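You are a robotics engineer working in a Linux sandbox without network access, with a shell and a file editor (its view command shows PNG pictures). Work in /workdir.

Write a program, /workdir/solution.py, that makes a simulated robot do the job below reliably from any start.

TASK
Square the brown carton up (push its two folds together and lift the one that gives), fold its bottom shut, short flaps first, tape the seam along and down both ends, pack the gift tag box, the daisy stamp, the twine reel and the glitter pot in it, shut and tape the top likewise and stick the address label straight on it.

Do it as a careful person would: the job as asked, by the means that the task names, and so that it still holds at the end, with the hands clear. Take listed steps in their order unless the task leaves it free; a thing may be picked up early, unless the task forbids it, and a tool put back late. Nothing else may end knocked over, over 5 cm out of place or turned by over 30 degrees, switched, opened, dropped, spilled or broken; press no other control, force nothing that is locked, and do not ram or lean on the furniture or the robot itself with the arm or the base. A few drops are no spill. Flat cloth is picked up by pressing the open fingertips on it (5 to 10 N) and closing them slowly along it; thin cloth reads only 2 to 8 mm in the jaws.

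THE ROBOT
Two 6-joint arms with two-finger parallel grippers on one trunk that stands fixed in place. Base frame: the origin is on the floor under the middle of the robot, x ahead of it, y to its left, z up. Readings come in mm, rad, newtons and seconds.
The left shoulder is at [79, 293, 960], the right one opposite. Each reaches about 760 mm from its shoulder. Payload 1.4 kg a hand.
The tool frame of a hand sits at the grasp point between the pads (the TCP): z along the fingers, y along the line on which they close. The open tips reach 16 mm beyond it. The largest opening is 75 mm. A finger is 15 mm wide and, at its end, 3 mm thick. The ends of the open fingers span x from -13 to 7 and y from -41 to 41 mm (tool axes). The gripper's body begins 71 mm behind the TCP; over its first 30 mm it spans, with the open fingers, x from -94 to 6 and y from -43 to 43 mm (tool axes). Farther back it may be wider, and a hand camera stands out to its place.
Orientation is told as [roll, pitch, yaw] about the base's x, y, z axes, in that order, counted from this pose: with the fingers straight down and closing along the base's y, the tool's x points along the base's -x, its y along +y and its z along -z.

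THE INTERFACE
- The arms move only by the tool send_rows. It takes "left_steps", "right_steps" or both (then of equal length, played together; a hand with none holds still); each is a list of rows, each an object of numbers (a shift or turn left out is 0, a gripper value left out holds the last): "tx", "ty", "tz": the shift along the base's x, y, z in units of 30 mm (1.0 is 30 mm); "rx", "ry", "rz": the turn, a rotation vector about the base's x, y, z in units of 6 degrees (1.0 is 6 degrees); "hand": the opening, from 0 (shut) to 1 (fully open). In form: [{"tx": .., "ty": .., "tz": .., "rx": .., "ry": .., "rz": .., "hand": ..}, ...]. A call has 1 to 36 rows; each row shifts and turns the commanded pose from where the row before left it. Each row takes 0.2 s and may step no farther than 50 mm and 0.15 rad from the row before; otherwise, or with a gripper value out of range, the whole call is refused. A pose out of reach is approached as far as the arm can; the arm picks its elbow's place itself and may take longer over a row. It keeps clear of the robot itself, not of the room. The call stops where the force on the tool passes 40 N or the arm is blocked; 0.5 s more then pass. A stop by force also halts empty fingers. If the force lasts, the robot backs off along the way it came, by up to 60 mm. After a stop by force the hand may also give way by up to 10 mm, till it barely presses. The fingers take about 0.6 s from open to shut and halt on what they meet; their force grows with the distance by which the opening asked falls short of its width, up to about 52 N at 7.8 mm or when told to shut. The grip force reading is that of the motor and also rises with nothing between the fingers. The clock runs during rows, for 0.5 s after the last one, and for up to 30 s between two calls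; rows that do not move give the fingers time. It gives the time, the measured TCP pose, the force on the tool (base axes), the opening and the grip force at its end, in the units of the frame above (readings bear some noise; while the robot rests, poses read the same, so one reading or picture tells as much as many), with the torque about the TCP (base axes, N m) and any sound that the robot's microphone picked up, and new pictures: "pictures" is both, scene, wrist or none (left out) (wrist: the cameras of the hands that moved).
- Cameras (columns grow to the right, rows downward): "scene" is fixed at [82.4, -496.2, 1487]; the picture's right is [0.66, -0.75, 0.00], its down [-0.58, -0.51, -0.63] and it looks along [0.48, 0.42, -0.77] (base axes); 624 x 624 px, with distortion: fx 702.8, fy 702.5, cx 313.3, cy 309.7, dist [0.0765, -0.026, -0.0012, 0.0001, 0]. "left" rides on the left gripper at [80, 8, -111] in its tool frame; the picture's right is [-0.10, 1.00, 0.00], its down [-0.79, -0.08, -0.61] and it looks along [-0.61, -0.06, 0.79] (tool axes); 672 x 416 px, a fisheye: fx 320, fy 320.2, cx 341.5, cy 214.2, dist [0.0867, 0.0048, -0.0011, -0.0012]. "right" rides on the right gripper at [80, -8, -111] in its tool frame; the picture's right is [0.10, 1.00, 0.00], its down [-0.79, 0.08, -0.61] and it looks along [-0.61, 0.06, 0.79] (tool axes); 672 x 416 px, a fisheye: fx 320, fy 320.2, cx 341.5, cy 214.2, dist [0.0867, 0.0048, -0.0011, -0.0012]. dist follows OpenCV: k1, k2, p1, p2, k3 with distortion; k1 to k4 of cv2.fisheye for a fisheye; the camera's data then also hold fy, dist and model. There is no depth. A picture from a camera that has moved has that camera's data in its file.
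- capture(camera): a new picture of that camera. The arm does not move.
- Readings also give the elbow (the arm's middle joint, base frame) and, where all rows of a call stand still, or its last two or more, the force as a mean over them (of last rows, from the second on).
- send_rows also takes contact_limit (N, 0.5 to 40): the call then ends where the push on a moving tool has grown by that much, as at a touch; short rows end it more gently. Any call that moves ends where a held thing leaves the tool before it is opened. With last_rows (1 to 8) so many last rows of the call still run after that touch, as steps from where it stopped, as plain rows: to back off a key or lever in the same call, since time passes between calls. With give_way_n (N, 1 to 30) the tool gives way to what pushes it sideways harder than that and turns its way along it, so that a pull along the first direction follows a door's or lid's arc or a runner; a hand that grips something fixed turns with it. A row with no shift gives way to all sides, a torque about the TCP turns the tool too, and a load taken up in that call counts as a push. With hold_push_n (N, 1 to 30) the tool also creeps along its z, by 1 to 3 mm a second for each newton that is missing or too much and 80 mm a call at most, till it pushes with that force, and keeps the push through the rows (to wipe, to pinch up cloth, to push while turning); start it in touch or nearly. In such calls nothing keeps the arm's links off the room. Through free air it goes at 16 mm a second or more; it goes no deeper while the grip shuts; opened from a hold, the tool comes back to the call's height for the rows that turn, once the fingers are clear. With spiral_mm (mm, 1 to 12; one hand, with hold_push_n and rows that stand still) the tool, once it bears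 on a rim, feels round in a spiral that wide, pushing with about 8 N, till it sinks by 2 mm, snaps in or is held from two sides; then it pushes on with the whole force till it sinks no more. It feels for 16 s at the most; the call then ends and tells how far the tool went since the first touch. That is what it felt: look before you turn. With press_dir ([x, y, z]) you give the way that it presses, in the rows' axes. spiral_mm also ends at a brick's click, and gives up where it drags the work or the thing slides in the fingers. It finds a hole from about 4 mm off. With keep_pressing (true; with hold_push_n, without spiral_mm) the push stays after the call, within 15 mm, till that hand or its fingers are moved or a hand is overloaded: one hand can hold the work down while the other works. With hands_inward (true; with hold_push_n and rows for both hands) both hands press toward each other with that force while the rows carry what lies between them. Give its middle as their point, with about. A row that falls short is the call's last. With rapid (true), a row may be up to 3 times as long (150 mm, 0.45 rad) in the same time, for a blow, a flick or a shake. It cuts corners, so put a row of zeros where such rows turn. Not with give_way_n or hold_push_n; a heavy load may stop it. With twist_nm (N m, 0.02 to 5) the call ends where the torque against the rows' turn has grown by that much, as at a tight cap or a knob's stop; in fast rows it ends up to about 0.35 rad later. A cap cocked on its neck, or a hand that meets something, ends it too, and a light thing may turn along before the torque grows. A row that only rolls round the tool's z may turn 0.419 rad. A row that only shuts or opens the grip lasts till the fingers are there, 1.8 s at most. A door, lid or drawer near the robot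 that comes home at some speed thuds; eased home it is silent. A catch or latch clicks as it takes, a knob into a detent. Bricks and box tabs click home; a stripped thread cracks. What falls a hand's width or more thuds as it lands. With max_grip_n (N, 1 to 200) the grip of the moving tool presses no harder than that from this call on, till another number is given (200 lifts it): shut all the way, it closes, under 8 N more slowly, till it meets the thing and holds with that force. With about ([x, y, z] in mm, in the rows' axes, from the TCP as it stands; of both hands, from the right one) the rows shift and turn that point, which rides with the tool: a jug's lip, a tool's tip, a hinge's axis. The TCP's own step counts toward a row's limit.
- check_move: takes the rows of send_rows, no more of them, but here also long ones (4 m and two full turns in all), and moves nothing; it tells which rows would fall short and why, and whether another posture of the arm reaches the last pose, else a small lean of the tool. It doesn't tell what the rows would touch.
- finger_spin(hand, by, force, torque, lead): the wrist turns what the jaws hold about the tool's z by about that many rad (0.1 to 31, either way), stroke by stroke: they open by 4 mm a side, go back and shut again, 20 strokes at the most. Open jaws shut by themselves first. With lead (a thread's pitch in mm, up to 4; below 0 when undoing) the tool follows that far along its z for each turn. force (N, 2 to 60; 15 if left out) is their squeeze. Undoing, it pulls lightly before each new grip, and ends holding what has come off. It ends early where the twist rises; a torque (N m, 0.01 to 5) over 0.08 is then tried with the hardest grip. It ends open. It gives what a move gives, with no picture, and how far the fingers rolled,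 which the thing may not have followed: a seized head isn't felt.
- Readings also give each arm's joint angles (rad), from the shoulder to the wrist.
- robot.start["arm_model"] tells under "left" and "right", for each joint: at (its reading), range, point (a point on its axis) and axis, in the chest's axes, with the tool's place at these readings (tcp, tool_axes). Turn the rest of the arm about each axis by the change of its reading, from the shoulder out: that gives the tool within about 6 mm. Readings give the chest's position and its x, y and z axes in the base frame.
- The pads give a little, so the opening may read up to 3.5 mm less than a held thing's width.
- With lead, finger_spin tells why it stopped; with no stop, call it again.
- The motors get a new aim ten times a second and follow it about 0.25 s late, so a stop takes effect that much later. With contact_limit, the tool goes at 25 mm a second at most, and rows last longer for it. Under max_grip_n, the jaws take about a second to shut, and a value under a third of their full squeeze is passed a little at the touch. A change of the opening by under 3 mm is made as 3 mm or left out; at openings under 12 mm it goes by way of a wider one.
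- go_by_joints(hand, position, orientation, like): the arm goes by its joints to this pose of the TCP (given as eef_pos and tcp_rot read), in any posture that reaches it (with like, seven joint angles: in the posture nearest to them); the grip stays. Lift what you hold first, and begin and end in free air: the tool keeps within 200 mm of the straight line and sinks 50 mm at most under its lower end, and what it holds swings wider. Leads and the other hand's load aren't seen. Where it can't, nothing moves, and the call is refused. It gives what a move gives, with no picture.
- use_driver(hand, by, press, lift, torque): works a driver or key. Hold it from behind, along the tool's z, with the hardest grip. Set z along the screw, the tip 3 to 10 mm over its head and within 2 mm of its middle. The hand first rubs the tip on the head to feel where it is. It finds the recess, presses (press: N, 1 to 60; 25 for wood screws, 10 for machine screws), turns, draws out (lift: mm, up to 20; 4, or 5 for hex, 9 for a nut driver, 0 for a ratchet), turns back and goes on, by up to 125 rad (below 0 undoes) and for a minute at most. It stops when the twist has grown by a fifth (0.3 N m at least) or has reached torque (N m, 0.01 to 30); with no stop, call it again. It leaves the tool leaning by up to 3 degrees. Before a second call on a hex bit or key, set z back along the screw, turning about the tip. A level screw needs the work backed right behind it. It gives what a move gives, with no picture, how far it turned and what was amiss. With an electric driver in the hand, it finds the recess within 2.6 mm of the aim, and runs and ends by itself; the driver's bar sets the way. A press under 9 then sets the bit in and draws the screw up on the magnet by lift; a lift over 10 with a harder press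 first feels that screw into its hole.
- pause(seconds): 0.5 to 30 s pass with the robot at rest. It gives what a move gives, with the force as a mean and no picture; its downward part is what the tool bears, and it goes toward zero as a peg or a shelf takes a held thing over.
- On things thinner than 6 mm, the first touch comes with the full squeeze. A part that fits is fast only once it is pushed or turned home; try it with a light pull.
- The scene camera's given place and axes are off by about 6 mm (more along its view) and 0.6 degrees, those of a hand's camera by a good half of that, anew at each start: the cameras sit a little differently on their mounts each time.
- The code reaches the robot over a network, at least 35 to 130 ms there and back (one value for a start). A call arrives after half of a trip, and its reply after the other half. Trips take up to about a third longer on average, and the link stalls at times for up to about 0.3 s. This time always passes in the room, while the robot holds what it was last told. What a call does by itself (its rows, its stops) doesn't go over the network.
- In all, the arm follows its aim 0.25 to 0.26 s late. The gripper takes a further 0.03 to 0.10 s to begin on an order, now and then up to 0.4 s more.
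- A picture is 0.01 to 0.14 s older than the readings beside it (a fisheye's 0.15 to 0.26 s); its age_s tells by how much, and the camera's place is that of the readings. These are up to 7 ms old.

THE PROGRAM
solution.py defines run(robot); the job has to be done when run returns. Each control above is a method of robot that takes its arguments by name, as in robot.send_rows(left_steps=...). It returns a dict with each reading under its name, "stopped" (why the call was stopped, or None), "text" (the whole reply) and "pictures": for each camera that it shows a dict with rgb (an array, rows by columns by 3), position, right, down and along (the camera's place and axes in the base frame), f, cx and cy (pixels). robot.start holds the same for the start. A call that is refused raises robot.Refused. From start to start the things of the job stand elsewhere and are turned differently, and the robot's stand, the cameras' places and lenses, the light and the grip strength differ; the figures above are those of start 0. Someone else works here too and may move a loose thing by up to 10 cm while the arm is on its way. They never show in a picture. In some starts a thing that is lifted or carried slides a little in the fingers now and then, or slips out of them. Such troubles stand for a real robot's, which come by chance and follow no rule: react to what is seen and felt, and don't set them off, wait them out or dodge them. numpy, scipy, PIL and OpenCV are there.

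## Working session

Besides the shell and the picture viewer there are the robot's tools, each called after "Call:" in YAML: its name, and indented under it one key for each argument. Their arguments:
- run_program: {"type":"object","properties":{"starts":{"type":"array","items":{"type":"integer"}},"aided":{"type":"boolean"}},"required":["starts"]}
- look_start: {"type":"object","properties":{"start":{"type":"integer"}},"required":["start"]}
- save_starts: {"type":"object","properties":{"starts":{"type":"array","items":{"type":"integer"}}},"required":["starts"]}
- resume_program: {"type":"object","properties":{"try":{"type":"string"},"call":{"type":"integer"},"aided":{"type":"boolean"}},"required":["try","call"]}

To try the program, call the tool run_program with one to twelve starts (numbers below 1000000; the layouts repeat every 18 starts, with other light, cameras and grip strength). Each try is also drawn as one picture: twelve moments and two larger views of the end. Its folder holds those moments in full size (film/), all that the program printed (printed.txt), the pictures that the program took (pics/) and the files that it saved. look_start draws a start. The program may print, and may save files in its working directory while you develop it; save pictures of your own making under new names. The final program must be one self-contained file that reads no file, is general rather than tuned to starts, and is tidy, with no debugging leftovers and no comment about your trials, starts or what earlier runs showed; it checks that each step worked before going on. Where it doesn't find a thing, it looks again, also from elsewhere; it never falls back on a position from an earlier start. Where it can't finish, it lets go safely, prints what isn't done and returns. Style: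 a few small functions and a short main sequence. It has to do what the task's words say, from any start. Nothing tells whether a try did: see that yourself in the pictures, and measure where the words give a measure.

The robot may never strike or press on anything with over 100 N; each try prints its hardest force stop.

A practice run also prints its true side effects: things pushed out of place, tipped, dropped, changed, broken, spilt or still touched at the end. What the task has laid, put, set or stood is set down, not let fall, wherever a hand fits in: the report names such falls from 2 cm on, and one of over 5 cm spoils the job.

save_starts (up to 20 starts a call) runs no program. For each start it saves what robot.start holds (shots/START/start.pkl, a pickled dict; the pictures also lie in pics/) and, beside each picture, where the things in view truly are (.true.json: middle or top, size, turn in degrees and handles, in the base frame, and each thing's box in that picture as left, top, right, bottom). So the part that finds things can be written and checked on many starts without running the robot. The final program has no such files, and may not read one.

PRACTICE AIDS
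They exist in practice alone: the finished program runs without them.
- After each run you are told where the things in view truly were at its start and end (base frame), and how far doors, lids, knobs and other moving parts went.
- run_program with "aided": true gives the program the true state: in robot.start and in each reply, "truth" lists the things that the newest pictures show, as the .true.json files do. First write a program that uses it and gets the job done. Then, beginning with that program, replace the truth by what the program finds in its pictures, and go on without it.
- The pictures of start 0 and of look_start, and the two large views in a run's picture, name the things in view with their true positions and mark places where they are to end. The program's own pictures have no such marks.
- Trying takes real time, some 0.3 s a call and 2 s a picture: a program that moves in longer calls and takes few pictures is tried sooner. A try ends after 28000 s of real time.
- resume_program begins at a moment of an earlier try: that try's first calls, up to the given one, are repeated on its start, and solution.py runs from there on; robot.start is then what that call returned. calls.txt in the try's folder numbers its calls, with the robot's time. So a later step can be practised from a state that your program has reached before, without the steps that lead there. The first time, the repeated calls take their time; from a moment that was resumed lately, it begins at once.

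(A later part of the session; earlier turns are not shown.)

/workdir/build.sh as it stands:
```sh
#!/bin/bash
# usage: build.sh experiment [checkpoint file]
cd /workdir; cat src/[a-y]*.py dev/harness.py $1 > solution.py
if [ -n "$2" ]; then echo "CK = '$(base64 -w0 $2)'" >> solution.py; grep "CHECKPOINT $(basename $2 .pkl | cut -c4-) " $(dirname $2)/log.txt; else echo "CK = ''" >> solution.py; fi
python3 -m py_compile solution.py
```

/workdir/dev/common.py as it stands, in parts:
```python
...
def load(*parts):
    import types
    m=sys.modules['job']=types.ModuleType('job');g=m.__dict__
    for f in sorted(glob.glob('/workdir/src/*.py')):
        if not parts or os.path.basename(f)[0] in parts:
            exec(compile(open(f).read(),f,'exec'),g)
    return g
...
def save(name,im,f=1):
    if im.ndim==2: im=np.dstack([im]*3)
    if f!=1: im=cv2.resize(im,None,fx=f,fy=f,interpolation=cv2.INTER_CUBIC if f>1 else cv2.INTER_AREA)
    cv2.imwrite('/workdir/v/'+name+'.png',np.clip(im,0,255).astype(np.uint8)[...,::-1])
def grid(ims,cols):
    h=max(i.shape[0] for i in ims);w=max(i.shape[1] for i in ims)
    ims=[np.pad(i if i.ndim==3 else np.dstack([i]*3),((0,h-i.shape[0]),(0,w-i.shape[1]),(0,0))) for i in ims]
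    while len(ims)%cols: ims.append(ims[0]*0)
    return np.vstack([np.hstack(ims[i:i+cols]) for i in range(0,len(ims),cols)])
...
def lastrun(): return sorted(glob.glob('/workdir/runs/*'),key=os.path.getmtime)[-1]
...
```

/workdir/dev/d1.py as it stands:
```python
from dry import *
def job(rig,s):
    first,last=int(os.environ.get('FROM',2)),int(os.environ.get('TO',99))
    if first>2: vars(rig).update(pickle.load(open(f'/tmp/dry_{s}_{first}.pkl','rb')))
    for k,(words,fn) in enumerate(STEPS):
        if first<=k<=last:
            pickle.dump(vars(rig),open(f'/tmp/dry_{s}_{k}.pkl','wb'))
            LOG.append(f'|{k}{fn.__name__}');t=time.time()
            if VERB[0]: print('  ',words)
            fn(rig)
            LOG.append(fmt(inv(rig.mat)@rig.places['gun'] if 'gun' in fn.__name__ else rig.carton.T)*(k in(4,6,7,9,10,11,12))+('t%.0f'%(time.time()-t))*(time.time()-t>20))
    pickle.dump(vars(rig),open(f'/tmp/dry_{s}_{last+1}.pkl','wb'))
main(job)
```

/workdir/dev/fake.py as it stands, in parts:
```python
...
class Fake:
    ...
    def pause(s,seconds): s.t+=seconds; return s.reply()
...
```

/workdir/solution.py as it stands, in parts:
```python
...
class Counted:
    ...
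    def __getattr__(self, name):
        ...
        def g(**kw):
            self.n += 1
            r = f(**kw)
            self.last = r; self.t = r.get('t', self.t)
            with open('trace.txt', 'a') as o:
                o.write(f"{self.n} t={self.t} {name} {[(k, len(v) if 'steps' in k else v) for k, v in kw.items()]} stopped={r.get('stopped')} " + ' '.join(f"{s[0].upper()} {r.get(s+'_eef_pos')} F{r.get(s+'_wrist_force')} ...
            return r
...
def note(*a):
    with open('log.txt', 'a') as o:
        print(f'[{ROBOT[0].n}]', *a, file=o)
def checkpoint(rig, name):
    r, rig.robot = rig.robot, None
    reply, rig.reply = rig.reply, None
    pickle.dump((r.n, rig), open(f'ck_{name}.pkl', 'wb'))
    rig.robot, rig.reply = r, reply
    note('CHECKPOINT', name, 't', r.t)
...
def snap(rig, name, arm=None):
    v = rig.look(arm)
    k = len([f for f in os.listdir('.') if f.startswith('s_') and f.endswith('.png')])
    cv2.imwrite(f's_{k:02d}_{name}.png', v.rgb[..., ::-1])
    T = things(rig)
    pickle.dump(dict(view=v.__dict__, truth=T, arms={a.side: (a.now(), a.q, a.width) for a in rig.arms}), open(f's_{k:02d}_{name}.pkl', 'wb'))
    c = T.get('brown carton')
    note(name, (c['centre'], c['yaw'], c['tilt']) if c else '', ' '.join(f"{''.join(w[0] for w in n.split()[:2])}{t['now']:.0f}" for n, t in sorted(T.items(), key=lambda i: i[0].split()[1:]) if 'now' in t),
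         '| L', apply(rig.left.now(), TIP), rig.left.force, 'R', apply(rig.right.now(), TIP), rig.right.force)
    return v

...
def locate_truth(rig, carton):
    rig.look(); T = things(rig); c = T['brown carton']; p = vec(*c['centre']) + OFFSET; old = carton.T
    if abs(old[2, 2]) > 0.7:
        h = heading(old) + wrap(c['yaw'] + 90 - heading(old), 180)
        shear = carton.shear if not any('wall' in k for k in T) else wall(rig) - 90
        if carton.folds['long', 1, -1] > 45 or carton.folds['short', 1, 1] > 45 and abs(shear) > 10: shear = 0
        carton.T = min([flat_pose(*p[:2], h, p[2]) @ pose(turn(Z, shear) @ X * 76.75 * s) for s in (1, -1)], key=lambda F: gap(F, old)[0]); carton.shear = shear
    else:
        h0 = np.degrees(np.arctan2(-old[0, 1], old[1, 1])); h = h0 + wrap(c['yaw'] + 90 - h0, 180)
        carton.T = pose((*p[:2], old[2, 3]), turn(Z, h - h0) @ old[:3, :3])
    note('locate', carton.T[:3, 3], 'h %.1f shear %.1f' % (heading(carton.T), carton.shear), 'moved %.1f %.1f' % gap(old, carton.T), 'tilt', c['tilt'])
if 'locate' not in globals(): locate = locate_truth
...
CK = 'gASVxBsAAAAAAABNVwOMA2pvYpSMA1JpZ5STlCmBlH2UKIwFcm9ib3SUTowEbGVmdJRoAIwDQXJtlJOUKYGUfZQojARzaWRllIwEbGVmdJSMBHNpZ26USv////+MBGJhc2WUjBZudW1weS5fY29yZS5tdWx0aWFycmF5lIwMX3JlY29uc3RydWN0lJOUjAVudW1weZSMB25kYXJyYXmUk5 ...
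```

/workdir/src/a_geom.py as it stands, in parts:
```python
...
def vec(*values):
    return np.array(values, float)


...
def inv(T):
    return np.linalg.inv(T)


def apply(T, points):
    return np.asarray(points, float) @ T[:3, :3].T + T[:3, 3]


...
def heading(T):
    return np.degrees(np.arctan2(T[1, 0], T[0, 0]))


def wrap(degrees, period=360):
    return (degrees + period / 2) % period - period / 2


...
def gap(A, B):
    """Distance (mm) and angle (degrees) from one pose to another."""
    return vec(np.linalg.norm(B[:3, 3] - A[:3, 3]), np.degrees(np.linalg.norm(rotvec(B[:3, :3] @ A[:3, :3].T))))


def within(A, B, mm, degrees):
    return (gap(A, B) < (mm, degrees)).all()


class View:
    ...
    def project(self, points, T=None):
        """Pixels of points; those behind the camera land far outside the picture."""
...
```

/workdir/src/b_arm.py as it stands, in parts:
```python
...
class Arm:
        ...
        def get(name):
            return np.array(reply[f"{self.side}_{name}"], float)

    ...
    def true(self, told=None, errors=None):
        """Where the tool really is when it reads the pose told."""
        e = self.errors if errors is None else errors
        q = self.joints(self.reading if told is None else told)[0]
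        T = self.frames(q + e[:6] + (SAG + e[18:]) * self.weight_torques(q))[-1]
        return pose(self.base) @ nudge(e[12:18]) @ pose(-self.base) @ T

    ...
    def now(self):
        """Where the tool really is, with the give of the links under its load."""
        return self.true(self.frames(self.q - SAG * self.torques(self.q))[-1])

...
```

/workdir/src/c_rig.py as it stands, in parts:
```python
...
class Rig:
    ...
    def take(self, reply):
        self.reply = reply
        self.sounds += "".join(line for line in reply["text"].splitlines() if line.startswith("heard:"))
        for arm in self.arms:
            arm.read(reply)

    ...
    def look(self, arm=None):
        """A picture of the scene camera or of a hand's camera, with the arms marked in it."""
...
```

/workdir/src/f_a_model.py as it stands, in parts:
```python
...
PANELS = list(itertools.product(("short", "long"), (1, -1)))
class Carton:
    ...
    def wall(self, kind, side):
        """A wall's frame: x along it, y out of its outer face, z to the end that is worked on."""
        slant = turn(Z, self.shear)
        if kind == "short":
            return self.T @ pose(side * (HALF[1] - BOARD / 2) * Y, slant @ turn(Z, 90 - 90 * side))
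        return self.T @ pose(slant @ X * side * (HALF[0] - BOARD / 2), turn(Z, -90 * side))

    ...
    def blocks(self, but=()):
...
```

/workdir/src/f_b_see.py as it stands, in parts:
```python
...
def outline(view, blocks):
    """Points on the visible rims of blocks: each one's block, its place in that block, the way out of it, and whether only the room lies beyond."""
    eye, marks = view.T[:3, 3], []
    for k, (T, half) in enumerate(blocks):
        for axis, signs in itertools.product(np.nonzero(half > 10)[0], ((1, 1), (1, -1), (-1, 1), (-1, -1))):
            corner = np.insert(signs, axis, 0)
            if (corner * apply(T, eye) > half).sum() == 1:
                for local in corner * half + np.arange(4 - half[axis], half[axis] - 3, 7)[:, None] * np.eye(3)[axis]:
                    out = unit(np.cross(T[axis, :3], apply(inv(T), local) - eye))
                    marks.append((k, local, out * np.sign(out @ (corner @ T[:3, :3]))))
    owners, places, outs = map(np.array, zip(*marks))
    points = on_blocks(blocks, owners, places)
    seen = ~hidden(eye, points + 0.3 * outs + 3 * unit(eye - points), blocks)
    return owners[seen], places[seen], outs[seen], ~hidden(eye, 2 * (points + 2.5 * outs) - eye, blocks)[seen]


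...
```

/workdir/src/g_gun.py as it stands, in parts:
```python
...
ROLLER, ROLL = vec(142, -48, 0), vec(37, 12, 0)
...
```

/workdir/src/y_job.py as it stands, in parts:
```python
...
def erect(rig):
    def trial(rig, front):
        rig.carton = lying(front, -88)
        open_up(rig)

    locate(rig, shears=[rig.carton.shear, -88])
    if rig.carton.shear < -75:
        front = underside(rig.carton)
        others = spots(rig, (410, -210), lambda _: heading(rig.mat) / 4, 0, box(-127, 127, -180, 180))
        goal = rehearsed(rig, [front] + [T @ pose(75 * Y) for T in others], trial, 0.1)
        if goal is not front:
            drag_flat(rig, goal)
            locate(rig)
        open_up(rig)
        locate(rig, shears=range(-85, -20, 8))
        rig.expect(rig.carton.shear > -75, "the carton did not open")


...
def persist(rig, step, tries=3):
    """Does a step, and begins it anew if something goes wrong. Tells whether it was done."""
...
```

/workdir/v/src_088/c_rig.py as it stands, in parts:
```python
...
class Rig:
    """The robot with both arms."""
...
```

```bash
cd /workdir; sed -i 's/    return (gap(A, B) < (mm, degrees)).all()/    return all(gap(A, B) < (mm, degrees))/' src/a_geom.py
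cd dev; time FROM=5 OMP_NUM_THREADS=1 timeout 550 python3 d1.py 16 v 2>&1 | tail -70
```

```text
         (trial) <lambda> reach_for right 105.7 5.7
       either hold right 104.5 10.1
       plan_stowing pack right 0.0 4.4
       pass_on pack left 0.0 6.3
       <lambda> reach_for left 106.3 6.3
       <lambda> reach_for right 106.5 6.5
       plan_stowing pack right 0.0 3.3
       pass_on pack left 0.0 5.8
       <lambda> reach_for left 105.8 5.8
       <lambda> reach_for right 106.7 6.7
       plan_stowing pack right 0.0 1.1
       <lambda> reach_for right 102.7 2.7
       plan_stowing pack right 0.0 1.0
       <lambda> reach_for right 105.7 5.7
   fold the top's short flaps
         (trial) either hold right 104.7 10.3
         (trial) either hold right 104.7 10.3
         (trial) sweep fold_short left 78.1 2.9
         (trial) either hold left 105.5 11.5
         (trial) sweep fold_short right 75.6 3.3
       either hold right 104.7 10.3
       either hold right 104.7 10.3
       sweep fold_short left 78.1 2.9
       either hold left 105.5 11.5
       sweep fold_short right 75.6 3.3
   fold the top's long flaps
         (trial) either hold left 105.1 11.5
         (trial) either bend_long right 104.6 4.6
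         (trial) either bend_long left 102.6 2.6
         (trial) sweep press_long left 90.2 6.0
         (trial) sweep press_long right 90.5 6.9
         (trial) choose <lambda> right 104.4 4.4
         (trial) choose back_wall left 102.4 6.2
         (trial) choose roll right 109.2 9.2
         (trial) choose hold_seam left 104.1 6.1
         (trial) choose roll right 110.7 10.7
         (trial) choose roll right 108.0 8.0
         (trial) choose press_top left 94.3 4.4
         (trial) choose roll right 107.2 7.2
         (trial) choose roll right 101.0 1.0
         (trial) choose roll right 105.9 5.9
         (trial) choose roll right 106.9 6.9
         (trial) plan_label lay_label left 99.8 4.0
         (trial) plan_label lay_label left 97.8 4.5
         (trial) choose press_top right 107.6 7.6
       either hold left 105.1 11.5
       either bend_long right 104.6 4.6
       either bend_long left 102.6 2.6
       sweep press_long left 90.2 6.0
       sweep press_long right 90.5 6.9
   tape the top
       choose <lambda> right 104.4 4.4
       choose back_wall left 102.4 6.2
       choose roll right 109.2 9.2
       choose hold_seam left 104.1 6.1
       choose roll right 110.7 10.7
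       choose roll right 108.0 8.0
       choose press_top left 94.3 4.4
       choose roll right 107.2 7.2
       choose roll right 101.0 1.0
       choose roll right 105.9 5.9
       choose roll right 106.9 6.9
   stick the label on
       plan_label lay_label left 99.8 4.0
       plan_label lay_label left 97.8 4.5
       choose press_top right 107.6 7.6
       either smooth_down right 114.3 6.8
   put the tape gun back
       choose way_to right 101.2 8.2
16 |5fold_shorts <0:2.7> r9 l3 l11 r3  |6ready_gun r8 (-37,-325,30) |7fold_longs <0:4.4> l11 l7 l5 l6 r7 (454,-125,51) |8tape_end r4 l5 r10 l6 r11 r10 l5 r9 r8 r9 r10  |9turn_over <0:2.8> r3 l4 l3 (464,-165,61) |10pack_goods <6:1.0> r10 r4 l6 l6 r7 r3 l6 l6 r7 r1 r3 r1 r6 (424,-215,1)t24 |11fold_shorts <0:2.9> r10 r10 l3 l11 r3 (404,-115,8) |12fold_longs <0:1.0> l11 r5 l3 l6 r7 (454,-125,51) |13tape_end r4 l6 r9 l6 r11 r8 l4 r7 r1 r6 r7  |14stick_label l4 l5 r8 r7  |15return_gun r8  cpu57
real	0m57.890s
user	0m57.576s
sys	0m0.242s
```

```bash
cd /workdir; df -h . | tail -1; du -sh runs; ls runs | tail -3; d=$(ls -dt runs/*|head -1); ls $d; ls $d/pics | head; head -5 $d/calls.txt; grep -n capture $d/calls.txt | tail -3;  tail -3 $d/calls.txt; cat dev/e8.py | head -40
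```

```text
/dev/vda        252G  2.8G   79G   4% /
1.3G	runs
086_start16
087_start16
088_start16
calls.txt
ck_laid.pkl
film
film.png
log.txt
pics
printed.txt
s_00_over.pkl
s_00_over.png
s_01_lay0.pkl
s_01_lay0.png
s_02_lay1.pkl
s_02_lay1.png
s_03_lay2.pkl
s_03_lay2.png
s_04_lay3.pkl
s_04_lay3.png
s_05_lay4.pkl
s_05_lay4.png
s_06_lay5.pkl
s_06_lay5.png
s_07_pressed.pkl
s_07_pressed.png
s_08_open.pkl
s_08_open.png
s_09_back10.pkl
s_09_back10.png
s_10_back20.pkl
s_10_back20.png
s_11_back40.pkl
s_11_back40.png
s_12_off.pkl
s_12_off.png
s_13_off.pkl
s_13_off.png
solution.py
trace.txt
933_scene.json
933_scene.png
939_scene.json
939_scene.png
941_scene.json
941_scene.png
945_left.json
945_left.png
947_scene.json
947_scene.png
1 1.6 s send_rows
2 1.8 s capture
3 3.4 s pause
4 3.5 s capture
5 6.1 s send_rows
901:901 1464.7 s capture
905:905 1472.9 s capture
906:906 1473.1 s capture
904 1472.8 s pause
905 1472.9 s capture
906 1473.1 s capture
STOP=None
def lab(rig):
    t=things(rig).get('address label'); return t and (apply(inv(rig.carton.T),vec(*t['centre'])+OFFSET),t['yaw'],t['tilt'],t['foot_top_z'],heard(rig))
def job(rig):
    L,R=rig.arms; c=rig.carton
    rig.rest(R,c.blocks())
    F=c.T@pose((35,0,TOP),turn(Z,-90))
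    arcs=vec(50,50,40,30,20,10,3); lifts=vec(30,0,0,0,0,0,0)
    tips=apply(F,(57,0,0)+turn(Y,arcs)@vec(-99,0,0)+lifts[:,None]*Z)
    dips=np.arange(25,51,5.)
    paths=tip_at(tips,(F[:3,:3]@turn(Y,dips)@facing(X,-Y))[:,None])
    note(rate(L,paths,rig.fixtures(*c.blocks()),0.05))
    plan=choose(rig,L,paths,c.blocks(),0.05,dips/5)
    L.held=vec([0,0,50,40],[0,0,90,45])
    rig.travel(L,plan[0],c.blocks(),speed=25,within=2); L.held=np.zeros((0,4))
    snap(rig,'over');note(lab(rig))
    for k,T in enumerate(plan[1:]):
        rig.move({L:T},speed=6,within=2)
        snap(rig,f'lay{k}',L if k%2 else None);note(lab(rig))
    press_top(rig,R,c,vec([35,-5,0]),8,arm_blocks(L))
    snap(rig,'pressed');note(lab(rig))
    rig.grip({L:.12});snap(rig,'open',L);note(lab(rig))
    for back in (10,20,40):
        rig.move({L:pose(-back*F[:3,0]+back/4*Z)@plan[-1]},speed=5);snap(rig,f'back{back}',L);note(lab(rig),L.force)
    lift_off(rig,R,c);snap(rig,'off',L);snap(rig,'off');note(lab(rig))
    checkpoint(rig,'laid')
def run(robot):
    rig=begin(robot); upgrade(rig)
    try: job(rig)
    except SystemExit: pass
    except Trouble as e: note('TROUBLE',e); snap(rig,'trouble')
```

```bash
cd /workdir; python3 - <<'E'
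import json
for t in json.load(open('shots/16/pics/000_scene.true.json'))['things']: print({k:v for k,v in t.items() if k!='box'})
E
d=$(ls -dt runs/*|head -1); python3 - <<E
import pickle
s=pickle.load(open('$d/s_13_off.pkl','rb'))
for k,t in s['truth'].items(): print(k,{a:b for a,b in t.items() if a not in('name','box')})
E
```

```text
{'name': 'brown carton', 'centre': [425.0, -140.0, 742.0], 'size': [210.0, 101.0, 4.0], 'yaw': -90.0, 'tilt': 0, 'foot_top_z': [740.0, 743.0]}
{'name': 'gift tag box', 'centre': [422.0, 160.0, 758.0], 'size': [70.0, 45.0, 28.0], 'yaw': -90.0, 'tilt': 0, 'foot_top_z': [744.0, 772.0]}
{'name': 'brown carton inside', 'top': [380.0, -140.0, 818.0], 'size': [198.0, 138.0], 'yaw': -90.0}
{'name': 'daisy stamp', 'centre': [338.0, 83.0, 756.0], 'size': [50.0, 36.0, 25.0], 'yaw': -90.0, 'tilt': 0, 'foot_top_z': [744.0, 769.0]}
{'name': 'twine reel', 'centre': [338.0, 167.0, 761.0], 'size': [44.0, 44.0, 34.0], 'yaw': -90.0, 'tilt': 0, 'foot_top_z': [744.0, 778.0]}
{'name': 'glitter pot', 'centre': [422.0, 75.0, 761.0], 'size': [40.0, 40.0, 34.0], 'yaw': -90.0, 'tilt': 0, 'foot_top_z': [744.0, 778.0]}
{'name': 'address label', 'centre': [579.0, 105.0, 815.0], 'size': [76.0, 114.0, 0.0], 'yaw': -90.0, 'tilt': 0, 'foot_top_z': [814.0, 816.0]}
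{'name': 'brown carton left bottom flap', 'centre': [340.0, -110.0, 748.0], 'handles': [[310.0, -134.0, 749.0]], 'moves': 'turns', 'axis': [0.0, -1.0, 0.03], 'pivot': [378.0, -110.0, 748.0], 'now': 0.0, 'shut_open': [90.0, 0.0]}
{'name': 'brown carton front bottom flap', 'centre': [336.0, -140.0, 742.0], 'handles': [[306.0, -106.0, 742.0]], 'moves': 'turns', 'axis': [0.0, 1.0, 0.0], 'pivot': [374.0, -140.0, 742.0], 'now': 0.0, 'shut_open': [90.0, 0.0]}
{'name': 'picking tray', 'centre': [380.0, 125.0, 746.0], 'size': [180.0, 180.0, 12.0], 'yaw': -90.0, 'tilt': 0, 'foot_top_z': [740.0, 752.0]}
{'name': 'brown carton left wall', 'centre': [425.0, -110.0, 748.0], 'moves': 'turns', 'axis': [-1.0, 0.0, 0.0], 'pivot': [425.0, -185.0, 749.0], 'now': 2.0, 'shut_open': [90.0, 0.0]}
{'name': 'brown carton back bottom flap', 'centre': [336.0, -290.0, 751.0], 'handles': [[306.0, -324.0, 751.0]], 'moves': 'turns', 'axis': [0.0, -1.0, 0.0], 'pivot': [374.0, -290.0, 751.0], 'now': 0.0, 'shut_open': [90.0, 0.0]}
{'name': 'brown carton left top flap', 'centre': [510.0, -110.0, 748.0], 'handles': [[540.0, -110.0, 748.0]], 'moves': 'turns', 'axis': [0.0, 1.0, -0.03], 'pivot': [472.0, -110.0, 748.0], 'now': 0.0, 'shut_open': [90.0, 0.0]}
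{'name': 'brown carton back wall', 'centre': [425.0, -290.0, 751.0], 'moves': 'turns', 'axis': [-1.0, 0.0, 0.0], 'pivot': [425.0, -395.0, 749.0], 'now': 178.0, 'shut_open': [90.0, 0.0]}
{'name': 'brown carton front top flap', 'centre': [514.0, -140.0, 742.0], 'handles': [[544.0, -140.0, 742.0]], 'moves': 'turns', 'axis': [0.0, -1.0, 0.0], 'pivot': [476.0, -140.0, 742.0], 'now': 0.0, 'shut_open': [90.0, 0.0]}
{'name': 'brown carton right bottom flap', 'centre': [340.0, -320.0, 744.0], 'handles': [[310.0, -296.0, 744.0]], 'moves': 'turns', 'axis': [0.0, 1.0, -0.03], 'pivot': [378.0, -320.0, 744.0], 'now': -0.0, 'shut_open': [90.0, 0.0]}
brown carton {'centre': [524.0, -56.0, 792.0], 'size': [210.0, 101.0, 4.0], 'yaw': -39.0, 'tilt': 90, 'foot_top_z': [742.0, 843.0]}
address label {'centre': [501.0, -86.0, 845.0], 'size': [76.0, 114.0, 0.0], 'yaw': -129.0, 'tilt': 0, 'foot_top_z': [844.0, 845.0]}
left top flap {'centre': [425.0, -73.0, 839.0], 'handles': [[449.0, -91.0, 838.0]], 'moves': 'turns', 'axis': [0.6, 0.8, 0.0], 'pivot': [395.0, -50.0, 839.0], 'now': 90.7, 'shut_open': [90.0, 0.0]}
left wall {'centre': [395.0, -50.0, 792.0], 'moves': 'turns', 'axis': [0.0, 0.0, -1.0], 'pivot': [351.0, -111.0, 792.0], 'now': 87.5, 'shut_open': [90.0, 0.0]}
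front top flap {'centre': [499.0, -86.0, 843.0], 'handles': [[480.0, -109.0, 843.0]], 'moves': 'turns', 'axis': [0.77, -0.63, 0.0], 'pivot': [524.0, -56.0, 843.0], 'now': 90.3, 'shut_open': [90.0, 0.0]}
back top flap {'centre': [455.0, -149.0, 843.0], 'handles': [[474.0, -126.0, 843.0]], 'moves': 'turns', 'axis': [-0.77, 0.63, 0.0], 'pivot': [431.0, -179.0, 843.0], 'now': 89.7, 'shut_open': [90.0, 0.0]}
back wall {'centre': [431.0, -179.0, 792.0], 'moves': 'turns', 'axis': [0.0, 0.0, -1.0], 'pivot': [514.0, -244.0, 792.0], 'now': 92.5, 'shut_open': [90.0, 0.0]}
back bottom flap {'centre': [455.0, -150.0, 742.0], 'handles': [[501.0, -148.0, 742.0]], 'moves': 'turns', 'axis': [0.77, -0.63, 0.0], 'pivot': [431.0, -179.0, 742.0], 'now': 90.0, 'shut_open': [90.0, 0.0]}
right top flap {'centre': [530.0, -162.0, 839.0], 'handles': [[506.0, -145.0, 839.0]], 'moves': 'turns', 'axis': [-0.6, -0.8, 0.0], 'pivot': [560.0, -185.0, 839.0], 'now': 90.0, 'shut_open': [90.0, 0.0]}
picking tray {'centre': [380.0, 130.0, 746.0], 'size': [180.0, 180.0, 12.0], 'yaw': -89.0, 'tilt': 0, 'foot_top_z': [740.0, 752.0]}
right wall {'centre': [560.0, -185.0, 792.0], 'moves': 'turns', 'axis': [0.0, 0.0, -1.0], 'pivot': [604.0, -124.0, 792.0], 'now': 87.5, 'shut_open': [90.0, 0.0]}
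label feeder {'centre': [605.0, 105.0, 777.0], 'size': [120.0, 118.0, 75.0], 'yaw': -90.0, 'tilt': 0, 'foot_top_z': [740.0, 815.0]}
blue tape gun {'centre': [427.0, -481.0, 769.0], 'size': [307.0, 125.0, 58.0], 'yaw': 44.0, 'tilt': 0, 'foot_top_z': [740.0, 798.0], 'handles': [[372.0, -559.0, 769.0]]}
carton leaflet {'centre': [765.0, -195.0, 873.0], 'size': [420.0, 193.0, 265.0], 'yaw': -90.0, 'tilt': 0, 'foot_top_z': [740.0, 1005.0]}
```

```bash
cd /workdir; mv dev/harness.py dev/harness_old.py; cat > dev/harness.py <<'E'


# ---- development harness
import pickle, json, os, time, traceback, sys, types, base64
np.set_printoptions(precision=1, suppress=True, linewidth=200)
MOD = sys.modules['job'] = types.ModuleType('job')
for _n, _c in list(globals().items()):
    if isinstance(_c, type) and _c.__module__ == __name__:
        _c.__module__ = 'job'; setattr(MOD, _n, _c)
class Counted:
    def __init__(self, robot, n=0):
        self._r, self.n, self.start, self.Refused, self.last, self.t = robot, n, robot.start, robot.Refused, robot.start, 0
    def __getattr__(self, name):
        f = getattr(self._r, name)
        def g(**kw):
            self.n += 1
            r = f(**kw)
            self.last = r; self.t = r.get('t', self.t)
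            with open('trace.txt', 'a') as o:
                o.write(f"{self.n} t={self.t} {name} {[(k, len(v) if 'steps' in k else v) for k, v in kw.items()]} {where()} stopped={r.get('stopped')} " + ' '.join(f"{s[0].upper()} {r.get(s+'_eef_pos')} F{r.get(s+'_wrist_force')} w{r.get(s+'_gripper_width')}" for s in ('left', 'right') if s+'_steps' in kw) + ' ' + ' | '.join(l for l in r['text'].split('\n') if not any(l.startswith(w) for w in ('t:', 'left_', 'right_', 'chest', 'left joints allow', 'right joints allow', 'taken'))) + '\n')
            if 'truth' in r:
                with open('truth.pkl', 'ab') as o: pickle.dump((self.n, self.t, r['truth']), o)
            return r
        return g
def where():
    f, names = sys._getframe(2), []
    while f and f.f_code.co_name not in ('persist', 'run'):
        if f.f_code.co_name not in ('play', 'follow', 'go', 'g', 'note', '<lambda>', '<dictcomp>', '<listcomp>', 'adopt', 'choose', 'either'): names.append(f.f_code.co_name)
        f = f.f_back
    return '/'.join(names[::-1])
ROBOT, DEPTH, T0 = [None], [0], time.time()
def note(*a):
    if DEPTH[0] and a[0] != 'rehearsed': return
    if a and isinstance(a[0], str) and a[0] in ('plan', 'STOPPED'): a = (*a, where())
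    with open('log.txt', 'a') as o:
        print(f'[{ROBOT[0].n}]', *a, file=o)
_rehearsed = rehearsed
def rehearsed(*a, **k):
    DEPTH[0] += 1
    try: return _rehearsed(*a, **k)
    finally: DEPTH[0] -= 1
def real(f):
    def g(rig, *a, **k):
        if rig.robot is not None:
            try: return f(rig, *a, **k)
            except Exception: note('HOOK FAILED', traceback.format_exc())
    return g
def checkpoint(rig, name):
    r, rig.robot = rig.robot, None
    reply, rig.reply = rig.reply, None
    pickle.dump((r.n, rig), open(f'ck_{name}.pkl', 'wb'))
    rig.robot, rig.reply = r, reply
    note('CHECKPOINT', name, 't', r.t, 'real %.0f cpu %.0f' % (time.time() - T0, time.process_time()))
def begin(robot):
    if not CK:
        ROBOT[0] = Counted(robot)
        return Rig(ROBOT[0])
    n, rig = pickle.loads(base64.b64decode(CK))
    rig.robot = ROBOT[0] = Counted(robot, n)
    fresh = Rig(ROBOT[0])
    for k, v in vars(fresh).items(): vars(rig).setdefault(k, v)
    for a in rig.arms:
        for k, v in vars(fresh.left).items(): vars(a).setdefault(k, v)
    rig.take(rig.robot.pause(seconds=0.5))
    return rig
def things(rig):
    return {t['name'].replace('brown carton ', ''): t for t in rig.robot.last.get('truth', [])}
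def angles_of(T):
    return ' '.join(f"{''.join(w[0] for w in n.split()[:2])}{t['now']:.0f}" for n, t in sorted(T.items(), key=lambda i: i[0].split()[1:]) if 'now' in t and abs(t['now']) > 2 and n not in ('right wall', 'back wall'))
def keep(rig, view, name, **more):
    d = dict(vars(view)); d['rgb'] = cv2.imencode('.png', view.rgb[..., ::-1])[1]; d['clear'] = cv2.imencode('.png', np.uint8(view.clear * 255))[1]
    pickle.dump(dict(view=d, truth=things(rig), carton=rig.carton, places=rig.places, arms={a.side: (a.now(), a.q, a.width) for a in rig.arms}, **more), open(f'v_{rig.robot.n:04d}_{name}.pkl', 'wb'))
@real
def snap(rig, name, arm=None):
    if SNAPS or name == 'trouble':
        keep(rig, rig.look(arm), name)
    brief(rig, name)
@real
def brief(rig, *more):
    T = things(rig); c = T.get('brown carton')
    note('   ', *([vec(*c['centre']), c['yaw'], c['tilt']] if c else []), angles_of(T), *more)
@real
def gunlog(rig):
    R = rig.right; G = inv(rig.carton.T) @ R.now() @ inv(R.grip)
    brief(rig, 'roller', apply(G, ROLLER), 'th %.0f' % (np.degrees(np.arctan2(G[2, 0], G[1, 0])) % 360), 'F', R.force, rig.sounds[-60:].replace('heard:', ''))
TRUE = {'gun': 'blue tape gun', 'feeder': 'address label', 'label': 'address label', 'tray': 'picking tray'}
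@real
def noted(rig, name, view, place, score):
    t = things(rig).get(TRUE.get(name, name))
    keep(rig, view, 'find_' + name.split()[-1], name=name, place=place, score=score)
    note('find', name, 'hand' if view.fisheye else 'scene', 'score %.2f' % score, 'moved', gap(rig.places[name], place), *(['err', place[:2, 3] - t['centre'][:2], '%.1f' % wrap(heading(place) - t['yaw'], 90)] if t else []))
@real
def located(rig, view, seen):
    T = things(rig); c = T.get('brown carton')
    keep(rig, view, 'carton', seen=seen)
    errs = []
    if c:
        errs = ['err', min([seen.wall('long', s)[:3, 3] - c['centre'] for s in (1, -1)], key=np.linalg.norm), '%.1f' % wrap(np.degrees(np.arctan2(seen.T[1, 1], seen.T[0, 1])) - c['yaw'], 180), 'tilt', c['tilt']]
    note('located', seen.T[:3, 3], 'shear %.1f' % seen.shear, 'moved', gap(rig.carton.T, seen.T), *errs, 'flaps', vec(*[seen.folds[k, s, 1] for k, s in PANELS]), angles_of(T))
@real
def troubled(rig, trouble):
    note('TROUBLE', trouble, '/'.join(f.name for f in traceback.extract_tb(trouble.__traceback__)))
    snap(rig, 'trouble')
    rig.troubles = vars(rig).get('troubles', 0) + 1
    if rig.troubles > MOST_TROUBLES: raise SystemExit
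def drive(robot):
    rig = begin(robot)
    try:
        for k, (words, step) in enumerate(STEPS):
            if vars(rig).get('stage', 0) <= k <= STOP:
                rig.stage = k
                checkpoint(rig, str(k)); note('=====', words)
                if not persist(rig, step):
                    note('GAVE UP', words); print('GAVE UP', k, words); return
                rig.stage = k + 1
        checkpoint(rig, str(rig.stage)); note('ALL DONE'); print('done up to', rig.stage)
    except SystemExit: print('exit at', rig.stage)
    except Exception:
        note('CRASH', traceback.format_exc()); print('CRASH', rig.stage, traceback.format_exc()[-300:])
run, STOP, SNAPS, MOST_TROUBLES = drive, 99, True, 4
E
cat > dev/sheet.py <<'E'
from common import *
# sheet.py RUN pattern [crop] [size] [cols]
d=rundir(sys.argv[1]);pats=sys.argv[2].split(',')
fs=[]
for f in sorted(glob.glob(d+'/v_*.pkl')):
    n=int(os.path.basename(f)[2:6])
    for p in pats:
        if (('-' in p and int(p.split('-')[0])<=n<=int(p.split('-')[1])) if '-' in p else (n==int(p) if p.isdigit() else p in os.path.basename(f))): fs.append(f);break
crop=[int(x) for x in sys.argv[3].split(',')] if len(sys.argv)>3 else [60,60,560,560]
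size=int(sys.argv[4]) if len(sys.argv)>4 else 380
cols=int(sys.argv[5]) if len(sys.argv)>5 else 4
g=load();ims=[]
for f in fs[:24]:
    v=loadview(g,f);im=v.rgb.copy()
    if os.environ.get('DRAW') and (v.info.get('seen') or v.info['carton']):
        c=v.info.get('seen') or v.info['carton'];b=c.blocks();o,p,_,_=g['outline'](v,b)
        for px in v.project(g['on_blocks'](b,o,p)): cv2.circle(im,tuple(map(int,px)),1,(0,255,255),-1)
    if im.shape[0]==624: im=im[crop[1]:crop[3],crop[0]:crop[2]]
    im=cv2.resize(im,(size,int(size*im.shape[0]/im.shape[1])),interpolation=cv2.INTER_AREA if size<im.shape[1] else cv2.INTER_CUBIC)
    cv2.putText(im,os.path.basename(f)[2:-4],(3,14),0,.5,(255,255,0),1);ims.append(im)
save('a',grid(ims,min(cols,len(ims))));print(d,len(fs))
E
cat >> dev/common.py <<'E'
def rundir(r):
    return lastrun() if r=='last' else sorted(glob.glob('/workdir/runs/%03d_*'%int(r)))[0]
def loadview(g,f):
    s=pickle.load(open(f,'rb'));v=g['View'].__new__(g['View']);vars(v).update(s['view']);v.info=s
    v.rgb=cv2.imdecode(v.rgb,1)[...,::-1].copy();v.clear=np.float32(cv2.imdecode(v.clear,0)/255);return v
E
cat > lg.sh <<'E'
#!/bin/bash
# lg.sh RUN [from call] [to call]
if [ "$1" = last ]; then d=$(ls -dt /workdir/runs/* | head -1); else d=$(ls -d /workdir/runs/$(printf %03d $((10#$1)))_*); fi; echo $d
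awk -v a=${2:-0} -v b=${3:-99999} -F'[][]' '/^\[/{n=$2+0} n>=a&&n<=b' $d/log.txt | sed 's/array//g; s/np.float64//g; s/  */ /g; s/\[ /[/g; s/\.0,/,/g; s/\. / /g; s/\.\]/]/g' | cut -c1-${W:-260}
E
echo "STOP=5" > dev/x.py; ./build.sh dev/x.py
```

```text
(no output)
```

Call:
run_program:
  starts: [16,0,3,7]
  aided: true

```text
start 16: the program ran to its end; ended at 338 s after 200 calls; force stops 1, the hardest at 40 N; side effects: none; picture: runs/089_start16/film.png
truly, at the start (base frame, mm): brown carton middle [425.0, -140.0, 742.0], turned -90.0 degrees; gift tag box middle [422.0, 160.0, 758.0], turned -90.0 degrees; brown carton inside top [380.0, -140.0, 818.0], turned -90.0 degrees; daisy stamp middle [338.0, 83.0, 756.0], turned -90.0 degrees; twine reel middle [338.0, 167.0, 761.0], turned -90.0 degrees; glitter pot middle [422.0, 75.0, 761.0], turned -90.0 degrees; address label middle [579.0, 105.0, 815.0], turned -90.0 degrees; brown carton left bottom flap middle [340.0, -110.0, 748.0], turned to 0.0 degrees (shut 90.0, open 0.0); brown carton front bottom flap middle [336.0, -140.0, 742.0], turned to 0.0 degrees (shut 90.0, open 0.0); picking tray middle [380.0, 125.0, 746.0], turned -90.0 degrees; brown carton left wall middle [425.0, -110.0, 748.0], turned to 2.0 degrees (shut 90.0, open 0.0); brown carton back bottom flap middle [336.0, -290.0, 751.0], turned to 0.0 degrees (shut 90.0, open 0.0); brown carton left top flap middle [510.0, -110.0, 748.0], turned to 0.0 degrees (shut 90.0, open 0.0); brown carton back wall middle [425.0, -290.0, 751.0], turned to 178.0 degrees (shut 90.0, open 0.0); brown carton front top flap middle [514.0, -140.0, 742.0], turned to 0.0 degrees (shut 90.0, open 0.0); brown carton right bottom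 flap middle [340.0, -320.0, 744.0], turned to -0.0 degrees (shut 90.0, open 0.0)
truly, at the end (base frame, mm): brown carton middle [316.0, -140.0, 866.0], turned -58.0 degrees; gift tag box middle [422.0, 164.0, 758.0], turned -90.0 degrees; brown carton inside top [381.0, -99.0, 911.0], turned -58.0 degrees; daisy stamp middle [338.0, 87.0, 756.0], turned -90.0 degrees; glitter pot middle [422.0, 79.0, 761.0], turned -90.0 degrees; address label middle [579.0, 105.0, 815.0], turned -90.0 degrees; picking tray middle [380.0, 129.0, 746.0], turned -90.0 degrees; brown carton left bottom flap middle [336.0, -39.0, 951.0], turned to 0.3 degrees (shut 90.0, open 0.0); brown carton left wall middle [336.0, -39.0, 866.0], turned to 64.8 degrees (shut 90.0, open 0.0); brown carton front bottom flap middle [315.0, -140.0, 955.0], turned to -0.6 degrees (shut 90.0, open 0.0); brown carton right bottom flap middle [448.0, -220.0, 951.0], turned to -0.0 degrees (shut 90.0, open 0.0); blue tape gun middle [455.0, -525.0, 769.0], turned 0.0 degrees; brown carton right wall middle [448.0, -220.0, 866.0], turned to 64.8 degrees (shut 90.0, open 0.0); brown carton left top flap middle [335.0, -38.0, 782.0], turned to -0.9 degrees (shut 90.0, open 0.0)
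truly, parts that move: brown carton left bottom flap turns from 90 (shut) to 0 (open) degrees: 0 at the start, -2.8 to 10.1 on the way, 0.3 at the end; brown carton front bottom flap turns from 90 (shut) to 0 (open) degrees: 0 at the start, -0.6 to 0.4 on the way, -0.6 at the end; brown carton left wall turns from 90 (shut) to 0 (open) degrees: 2 at the start, 2 to 135 on the way, 64.8 at the end; brown carton back bottom flap turns from 90 (shut) to 0 (open) degrees: 0 at the start, -13.1 to 3.3 on the way, -1.2 at the end; brown carton left top flap turns from 90 (shut) to 0 (open) degrees: 0 at the start, -0.9 to 0.7 on the way, -0.9 at the end; brown carton back wall turns from 90 (shut) to 0 (open) degrees: 178 at the start, 45 to 178 on the way, 115.2 at the end; brown carton front top flap turns from 90 (shut) to 0 (open) degrees: 0 at the start, -0.1 to 1.7 on the way, 0.1 at the end; brown carton right bottom flap turns from 90 (shut) to 0 (open) degrees: -0 at the start, -0.6 to 5.5 on the way, -0 at the end
Trouble: a hand was stopped: stopped in row 4 (left hand): the force on the tool passed its limit at 40 N (the readings are from after the stop); the commanded pose is now the measured one.
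Trouble: the carton is not to be seen as it should stand.
Trouble: the carton is not to be seen as it should stand.
Trouble: the carton is not to be seen as it should stand.
GAVE UP 5 fold the bottom's short flaps

start 0: the program ran to its end; ended at 208 s after 123 calls; force stops 0; side effects: none; picture: runs/089_start0/film.png
truly, at the start (base frame, mm): gift tag box middle [473.0, 194.0, 758.0], turned -92.0 degrees; brown carton inside top [452.0, -91.0, 818.0], turned -107.0 degrees; daisy stamp middle [387.0, 120.0, 756.0], turned -92.0 degrees; twine reel middle [390.0, 204.0, 761.0], turned -92.0 degrees; glitter pot middle [471.0, 109.0, 761.0], turned -92.0 degrees; address label middle [620.0, 174.0, 815.0], turned -88.0 degrees; picking tray middle [430.0, 160.0, 746.0], turned -92.0 degrees; brown carton back bottom flap middle [365.0, -221.0, 751.0], turned to 0.0 degrees (shut 90.0, open 0.0); brown carton front bottom flap middle [410.0, -78.0, 742.0], turned to 0.0 degrees (shut 90.0, open 0.0); brown carton left bottom flap middle [422.0, -50.0, 748.0], turned to 0.0 degrees (shut 90.0, open 0.0); brown carton right bottom flap middle [360.0, -251.0, 744.0], turned to -0.0 degrees (shut 90.0, open 0.0); label feeder middle [646.0, 175.0, 777.0], turned -88.0 degrees; brown carton back wall middle [450.0, -247.0, 751.0], turned to 178.0 degrees (shut 90.0, open 0.0); brown carton left wall middle [503.0, -75.0, 748.0], turned to 2.0 degrees (shut 90.0, open 0.0); brown carton right wall middle [441.0, -276.0, 744.0], turned to 2.0 degrees (shut 90.0, open 0.0); brown carton left top flap middle [584.0, -101.0, 748.0], turned to 0.0 degrees (shut 90.0, open 0.0)
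truly, at the end (base frame, mm): brown carton middle [349.0, -60.0, 742.0], turned -88.0 degrees; gift tag box middle [476.0, 207.0, 758.0], turned -97.0 degrees; brown carton inside top [304.0, -62.0, 818.0], turned -88.0 degrees; daisy stamp middle [384.0, 140.0, 756.0], turned -97.0 degrees; twine reel middle [394.0, 223.0, 761.0], turned -97.0 degrees; glitter pot middle [466.0, 122.0, 761.0], turned -97.0 degrees; address label middle [620.0, 174.0, 815.0], turned -88.0 degrees; brown carton right bottom flap middle [271.0, -237.0, 776.0], turned to -0.5 degrees (shut 90.0, open 0.0); brown carton back bottom flap middle [266.0, -198.0, 817.0], turned to -4.8 degrees (shut 90.0, open 0.0); picking tray middle [430.0, 177.0, 746.0], turned -97.0 degrees; brown carton right wall middle [356.0, -233.0, 776.0], turned to 26.9 degrees (shut 90.0, open 0.0); brown carton back wall middle [355.0, -194.0, 813.0], turned to 153.1 degrees (shut 90.0, open 0.0); brown carton right top flap middle [441.0, -229.0, 777.0], turned to 1.2 degrees (shut 90.0, open 0.0); blue tape gun middle [511.0, -474.0, 769.0], turned 6.0 degrees
truly, parts that move: brown carton back bottom flap turns from 90 (shut) to 0 (open) degrees: 0 at the start, -17.8 to 2.2 on the way, -4.8 at the end; brown carton front bottom flap turns from 90 (shut) to 0 (open) degrees: 0 at the start, 0 to 0 on the way, 0 at the end; brown carton left bottom flap turns from 90 (shut) to 0 (open) degrees: 0 at the start, 0 to 0 on the way, 0 at the end; brown carton right bottom flap turns from 90 (shut) to 0 (open) degrees: -0 at the start, -0.5 to -0 on the way, -0.5 at the end; brown carton back wall turns from 90 (shut) to 0 (open) degrees: 178 at the start, 78.8 to 178 on the way, 153.1 at the end; brown carton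 left wall turns from 90 (shut) to 0 (open) degrees: 2 at the start, 2 to 101.2 on the way, 37.3 at the end; brown carton right wall turns from 90 (shut) to 0 (open) degrees: 2 at the start, 2 to 101.2 on the way, 26.9 at the end; brown carton left top flap turns from 90 (shut) to 0 (open) degrees: 0 at the start, 0 to 0 on the way, 0 at the end
Trouble: the carton is not to be seen as it should stand.
Trouble: the carton is not to be seen as it should stand.
Trouble: the carton is not to be seen as it should stand.
GAVE UP 4 square it

start 3: the program ran to its end; ended at 336 s after 207 calls; force stops 0; side effects: none; picture: runs/089_start3/film.png
truly, at the start (base frame, mm): brown carton middle [495.0, -74.0, 742.0], turned -98.0 degrees; gift tag box middle [490.0, 202.0, 758.0], turned -87.0 degrees; brown carton inside top [451.0, -68.0, 818.0], turned -98.0 degrees; daisy stamp middle [409.0, 122.0, 756.0], turned -87.0 degrees; twine reel middle [405.0, 205.0, 761.0], turned -87.0 degrees; glitter pot middle [494.0, 118.0, 761.0], turned -87.0 degrees; address label middle [614.0, 152.0, 815.0], turned -89.0 degrees; picking tray middle [449.0, 165.0, 746.0], turned -87.0 degrees; brown carton back bottom flap middle [387.0, -211.0, 751.0], turned to 0.0 degrees (shut 90.0, open 0.0); brown carton front bottom flap middle [407.0, -62.0, 742.0], turned to 0.0 degrees (shut 90.0, open 0.0); brown carton left bottom flap middle [415.0, -33.0, 748.0], turned to 0.0 degrees (shut 90.0, open 0.0); brown carton right bottom flap middle [387.0, -241.0, 744.0], turned to -0.0 degrees (shut 90.0, open 0.0); brown carton back wall middle [475.0, -223.0, 751.0], turned to 178.0 degrees (shut 90.0, open 0.0); brown carton left wall middle [499.0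, -44.0, 748.0], turned to 2.0 degrees (shut 90.0, open 0.0); brown carton right wall middle [471.0, -253.0, 744.0], turned to 2.0 degrees (shut 90.0, open 0.0); label feeder middle [640.0, 153.0, 777.0], turned -89.0 degrees
truly, at the end (base frame, mm): brown carton middle [285.0, -119.0, 866.0], turned -54.0 degrees; brown carton inside top [347.0, -74.0, 911.0], turned -54.0 degrees; glitter pot middle [495.0, 119.0, 761.0], turned -87.0 degrees; address label middle [614.0, 152.0, 815.0], turned -89.0 degrees; brown carton left bottom flap middle [299.0, -20.0, 951.0], turned to 0.8 degrees (shut 90.0, open 0.0); picking tray middle [451.0, 167.0, 746.0], turned -87.0 degrees; brown carton left wall middle [299.0, -19.0, 866.0], turned to 63.0 degrees (shut 90.0, open 0.0); brown carton front bottom flap middle [285.0, -119.0, 955.0], turned to -0.5 degrees (shut 90.0, open 0.0); brown carton right bottom flap middle [423.0, -193.0, 951.0], turned to -0.2 degrees (shut 90.0, open 0.0); brown carton right wall middle [423.0, -192.0, 866.0], turned to 63.0 degrees (shut 90.0, open 0.0); brown carton left top flap middle [299.0, -19.0, 782.0], turned to -0.5 degrees (shut 90.0, open 0.0)
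truly, parts that move: brown carton back bottom flap turns from 90 (shut) to 0 (open) degrees: 0 at the start, -12.1 to 0.3 on the way, -1 at the end; brown carton front bottom flap turns from 90 (shut) to 0 (open) degrees: 0 at the start, -0.5 to 0.1 on the way, -0.5 at the end; brown carton left bottom flap turns from 90 (shut) to 0 (open) degrees: 0 at the start, -5.5 to 10.8 on the way, 0.8 at the end; brown carton right bottom flap turns from 90 (shut) to 0 (open) degrees: -0 at the start, -10.2 to 2.9 on the way, -0.2 at the end; brown carton back wall turns from 90 (shut) to 0 (open) degrees: 178 at the start, 45 to 178 on the way, 117 at the end; brown carton left wall turns from 90 (shut) to 0 (open) degrees: 2 at the start, 2 to 135 on the way, 63 at the end; brown carton right wall turns from 90 (shut) to 0 (open) degrees: 2 at the start, 2 to 135 on the way, 63 at the end; brown carton right top flap turns from 90 (shut) to 0 (open) degrees: -0 at the start, -0 to 1 on the way, 0.8 at the end
Trouble: the carton did not open.
Trouble: the carton is not to be seen as it should stand.
Trouble: the carton is not to be seen as it should stand.
Trouble: the carton is not to be seen as it should stand.
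GAVE UP 5 fold the bottom's short flaps

start 7: the program ran to its end; ended at 317 s after 208 calls; force stops 0; side effects: none; picture: runs/089_start7/film.png
truly, at the start (base frame, mm): gift tag box middle [474.0, 161.0, 758.0], turned -95.0 degrees; brown carton inside top [447.0, -120.0, 818.0], turned -104.0 degrees; daisy stamp middle [383.0, 92.0, 756.0], turned -95.0 degrees; twine reel middle [391.0, 176.0, 761.0], turned -95.0 degrees; glitter pot middle [466.0, 76.0, 761.0], turned -95.0 degrees; address label middle [606.0, 95.0, 815.0], turned -85.0 degrees; picking tray middle [429.0, 130.0, 746.0], turned -95.0 degrees; brown carton back bottom flap middle [368.0, -255.0, 751.0], turned to 0.0 degrees (shut 90.0, open 0.0); brown carton front bottom flap middle [405.0, -109.0, 742.0], turned to 0.0 degrees (shut 90.0, open 0.0); brown carton left bottom flap middle [416.0, -81.0, 748.0], turned to 0.0 degrees (shut 90.0, open 0.0); brown carton right bottom flap middle [364.0, -285.0, 744.0], turned to -0.0 degrees (shut 90.0, open 0.0); brown carton back wall middle [454.0, -276.0, 751.0], turned to 178.0 degrees (shut 90.0, open 0.0); brown carton left wall middle [498.0, -102.0, 748.0], turned to 2.0 degrees (shut 90.0, open 0.0); brown carton right wall middle [446.0, -306.0, 744.0], turned to 2.0 degrees (shut 90.0, open 0.0); brown carton back top flap middle [540.0, -298.0, 751.0], turned to 0.0 degrees (shut 90.0, open 0.0); brown carton left top flap middle [580.0, -123.0, 748.0], turned to 0.0 degrees (shut 90.0, open 0.0)
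truly, at the end (base frame, mm): brown carton middle [279.0, -146.0, 866.0], turned -51.0 degrees; brown carton inside top [338.0, -97.0, 911.0], turned -51.0 degrees; twine reel middle [397.0, 192.0, 761.0], turned -100.0 degrees; glitter pot middle [464.0, 88.0, 761.0], turned -100.0 degrees; address label middle [606.0, 95.0, 815.0], turned -85.0 degrees; brown carton left bottom flap middle [288.0, -49.0, 951.0], turned to 1.2 degrees (shut 90.0, open 0.0); picking tray middle [432.0, 144.0, 746.0], turned -100.0 degrees; brown carton front bottom flap middle [278.0, -146.0, 955.0], turned to -0.7 degrees (shut 90.0, open 0.0); brown carton left wall middle [288.0, -48.0, 866.0], turned to 60.9 degrees (shut 90.0, open 0.0); brown carton right bottom flap middle [420.0, -215.0, 951.0], turned to 0.8 degrees (shut 90.0, open 0.0); brown carton right wall middle [421.0, -215.0, 866.0], turned to 60.9 degrees (shut 90.0, open 0.0); brown carton left top flap middle [288.0, -48.0, 782.0], turned to -0.5 degrees (shut 90.0, open 0.0); brown carton front top flap middle [280.0, -145.0, 778.0], turned to 1.3 degrees (shut 90.0, open 0.0)
truly, parts that move: brown carton back bottom flap turns from 90 (shut) to 0 (open) degrees: 0 at the start, -16 to 5.4 on the way, -0.2 at the end; brown carton front bottom flap turns from 90 (shut) to 0 (open) degrees: 0 at the start, -0.8 to 0.1 on the way, -0.7 at the end; brown carton left bottom flap turns from 90 (shut) to 0 (open) degrees: 0 at the start, -2.8 to 10.5 on the way, 1.2 at the end; brown carton right bottom flap turns from 90 (shut) to 0 (open) degrees: -0 at the start, -3.6 to 5.4 on the way, 0.8 at the end; brown carton back wall turns from 90 (shut) to 0 (open) degrees: 178 at the start, 45 to 178 on the way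, 119.1 at the end; brown carton left wall turns from 90 (shut) to 0 (open) degrees: 2 at the start, 2 to 135 on the way, 60.9 at the end; brown carton right wall turns from 90 (shut) to 0 (open) degrees: 2 at the start, 2 to 135 on the way, 60.9 at the end; brown carton back top flap turns from 90 (shut) to 0 (open) degrees: 0 at the start, -3.3 to 1.2 on the way, -1 at the end
Trouble: the carton is not to be seen as it should stand.
Trouble: the carton is not to be seen as it should stand.
Trouble: the carton is not to be seen as it should stand.
GAVE UP 5 fold the bottom's short flaps
```

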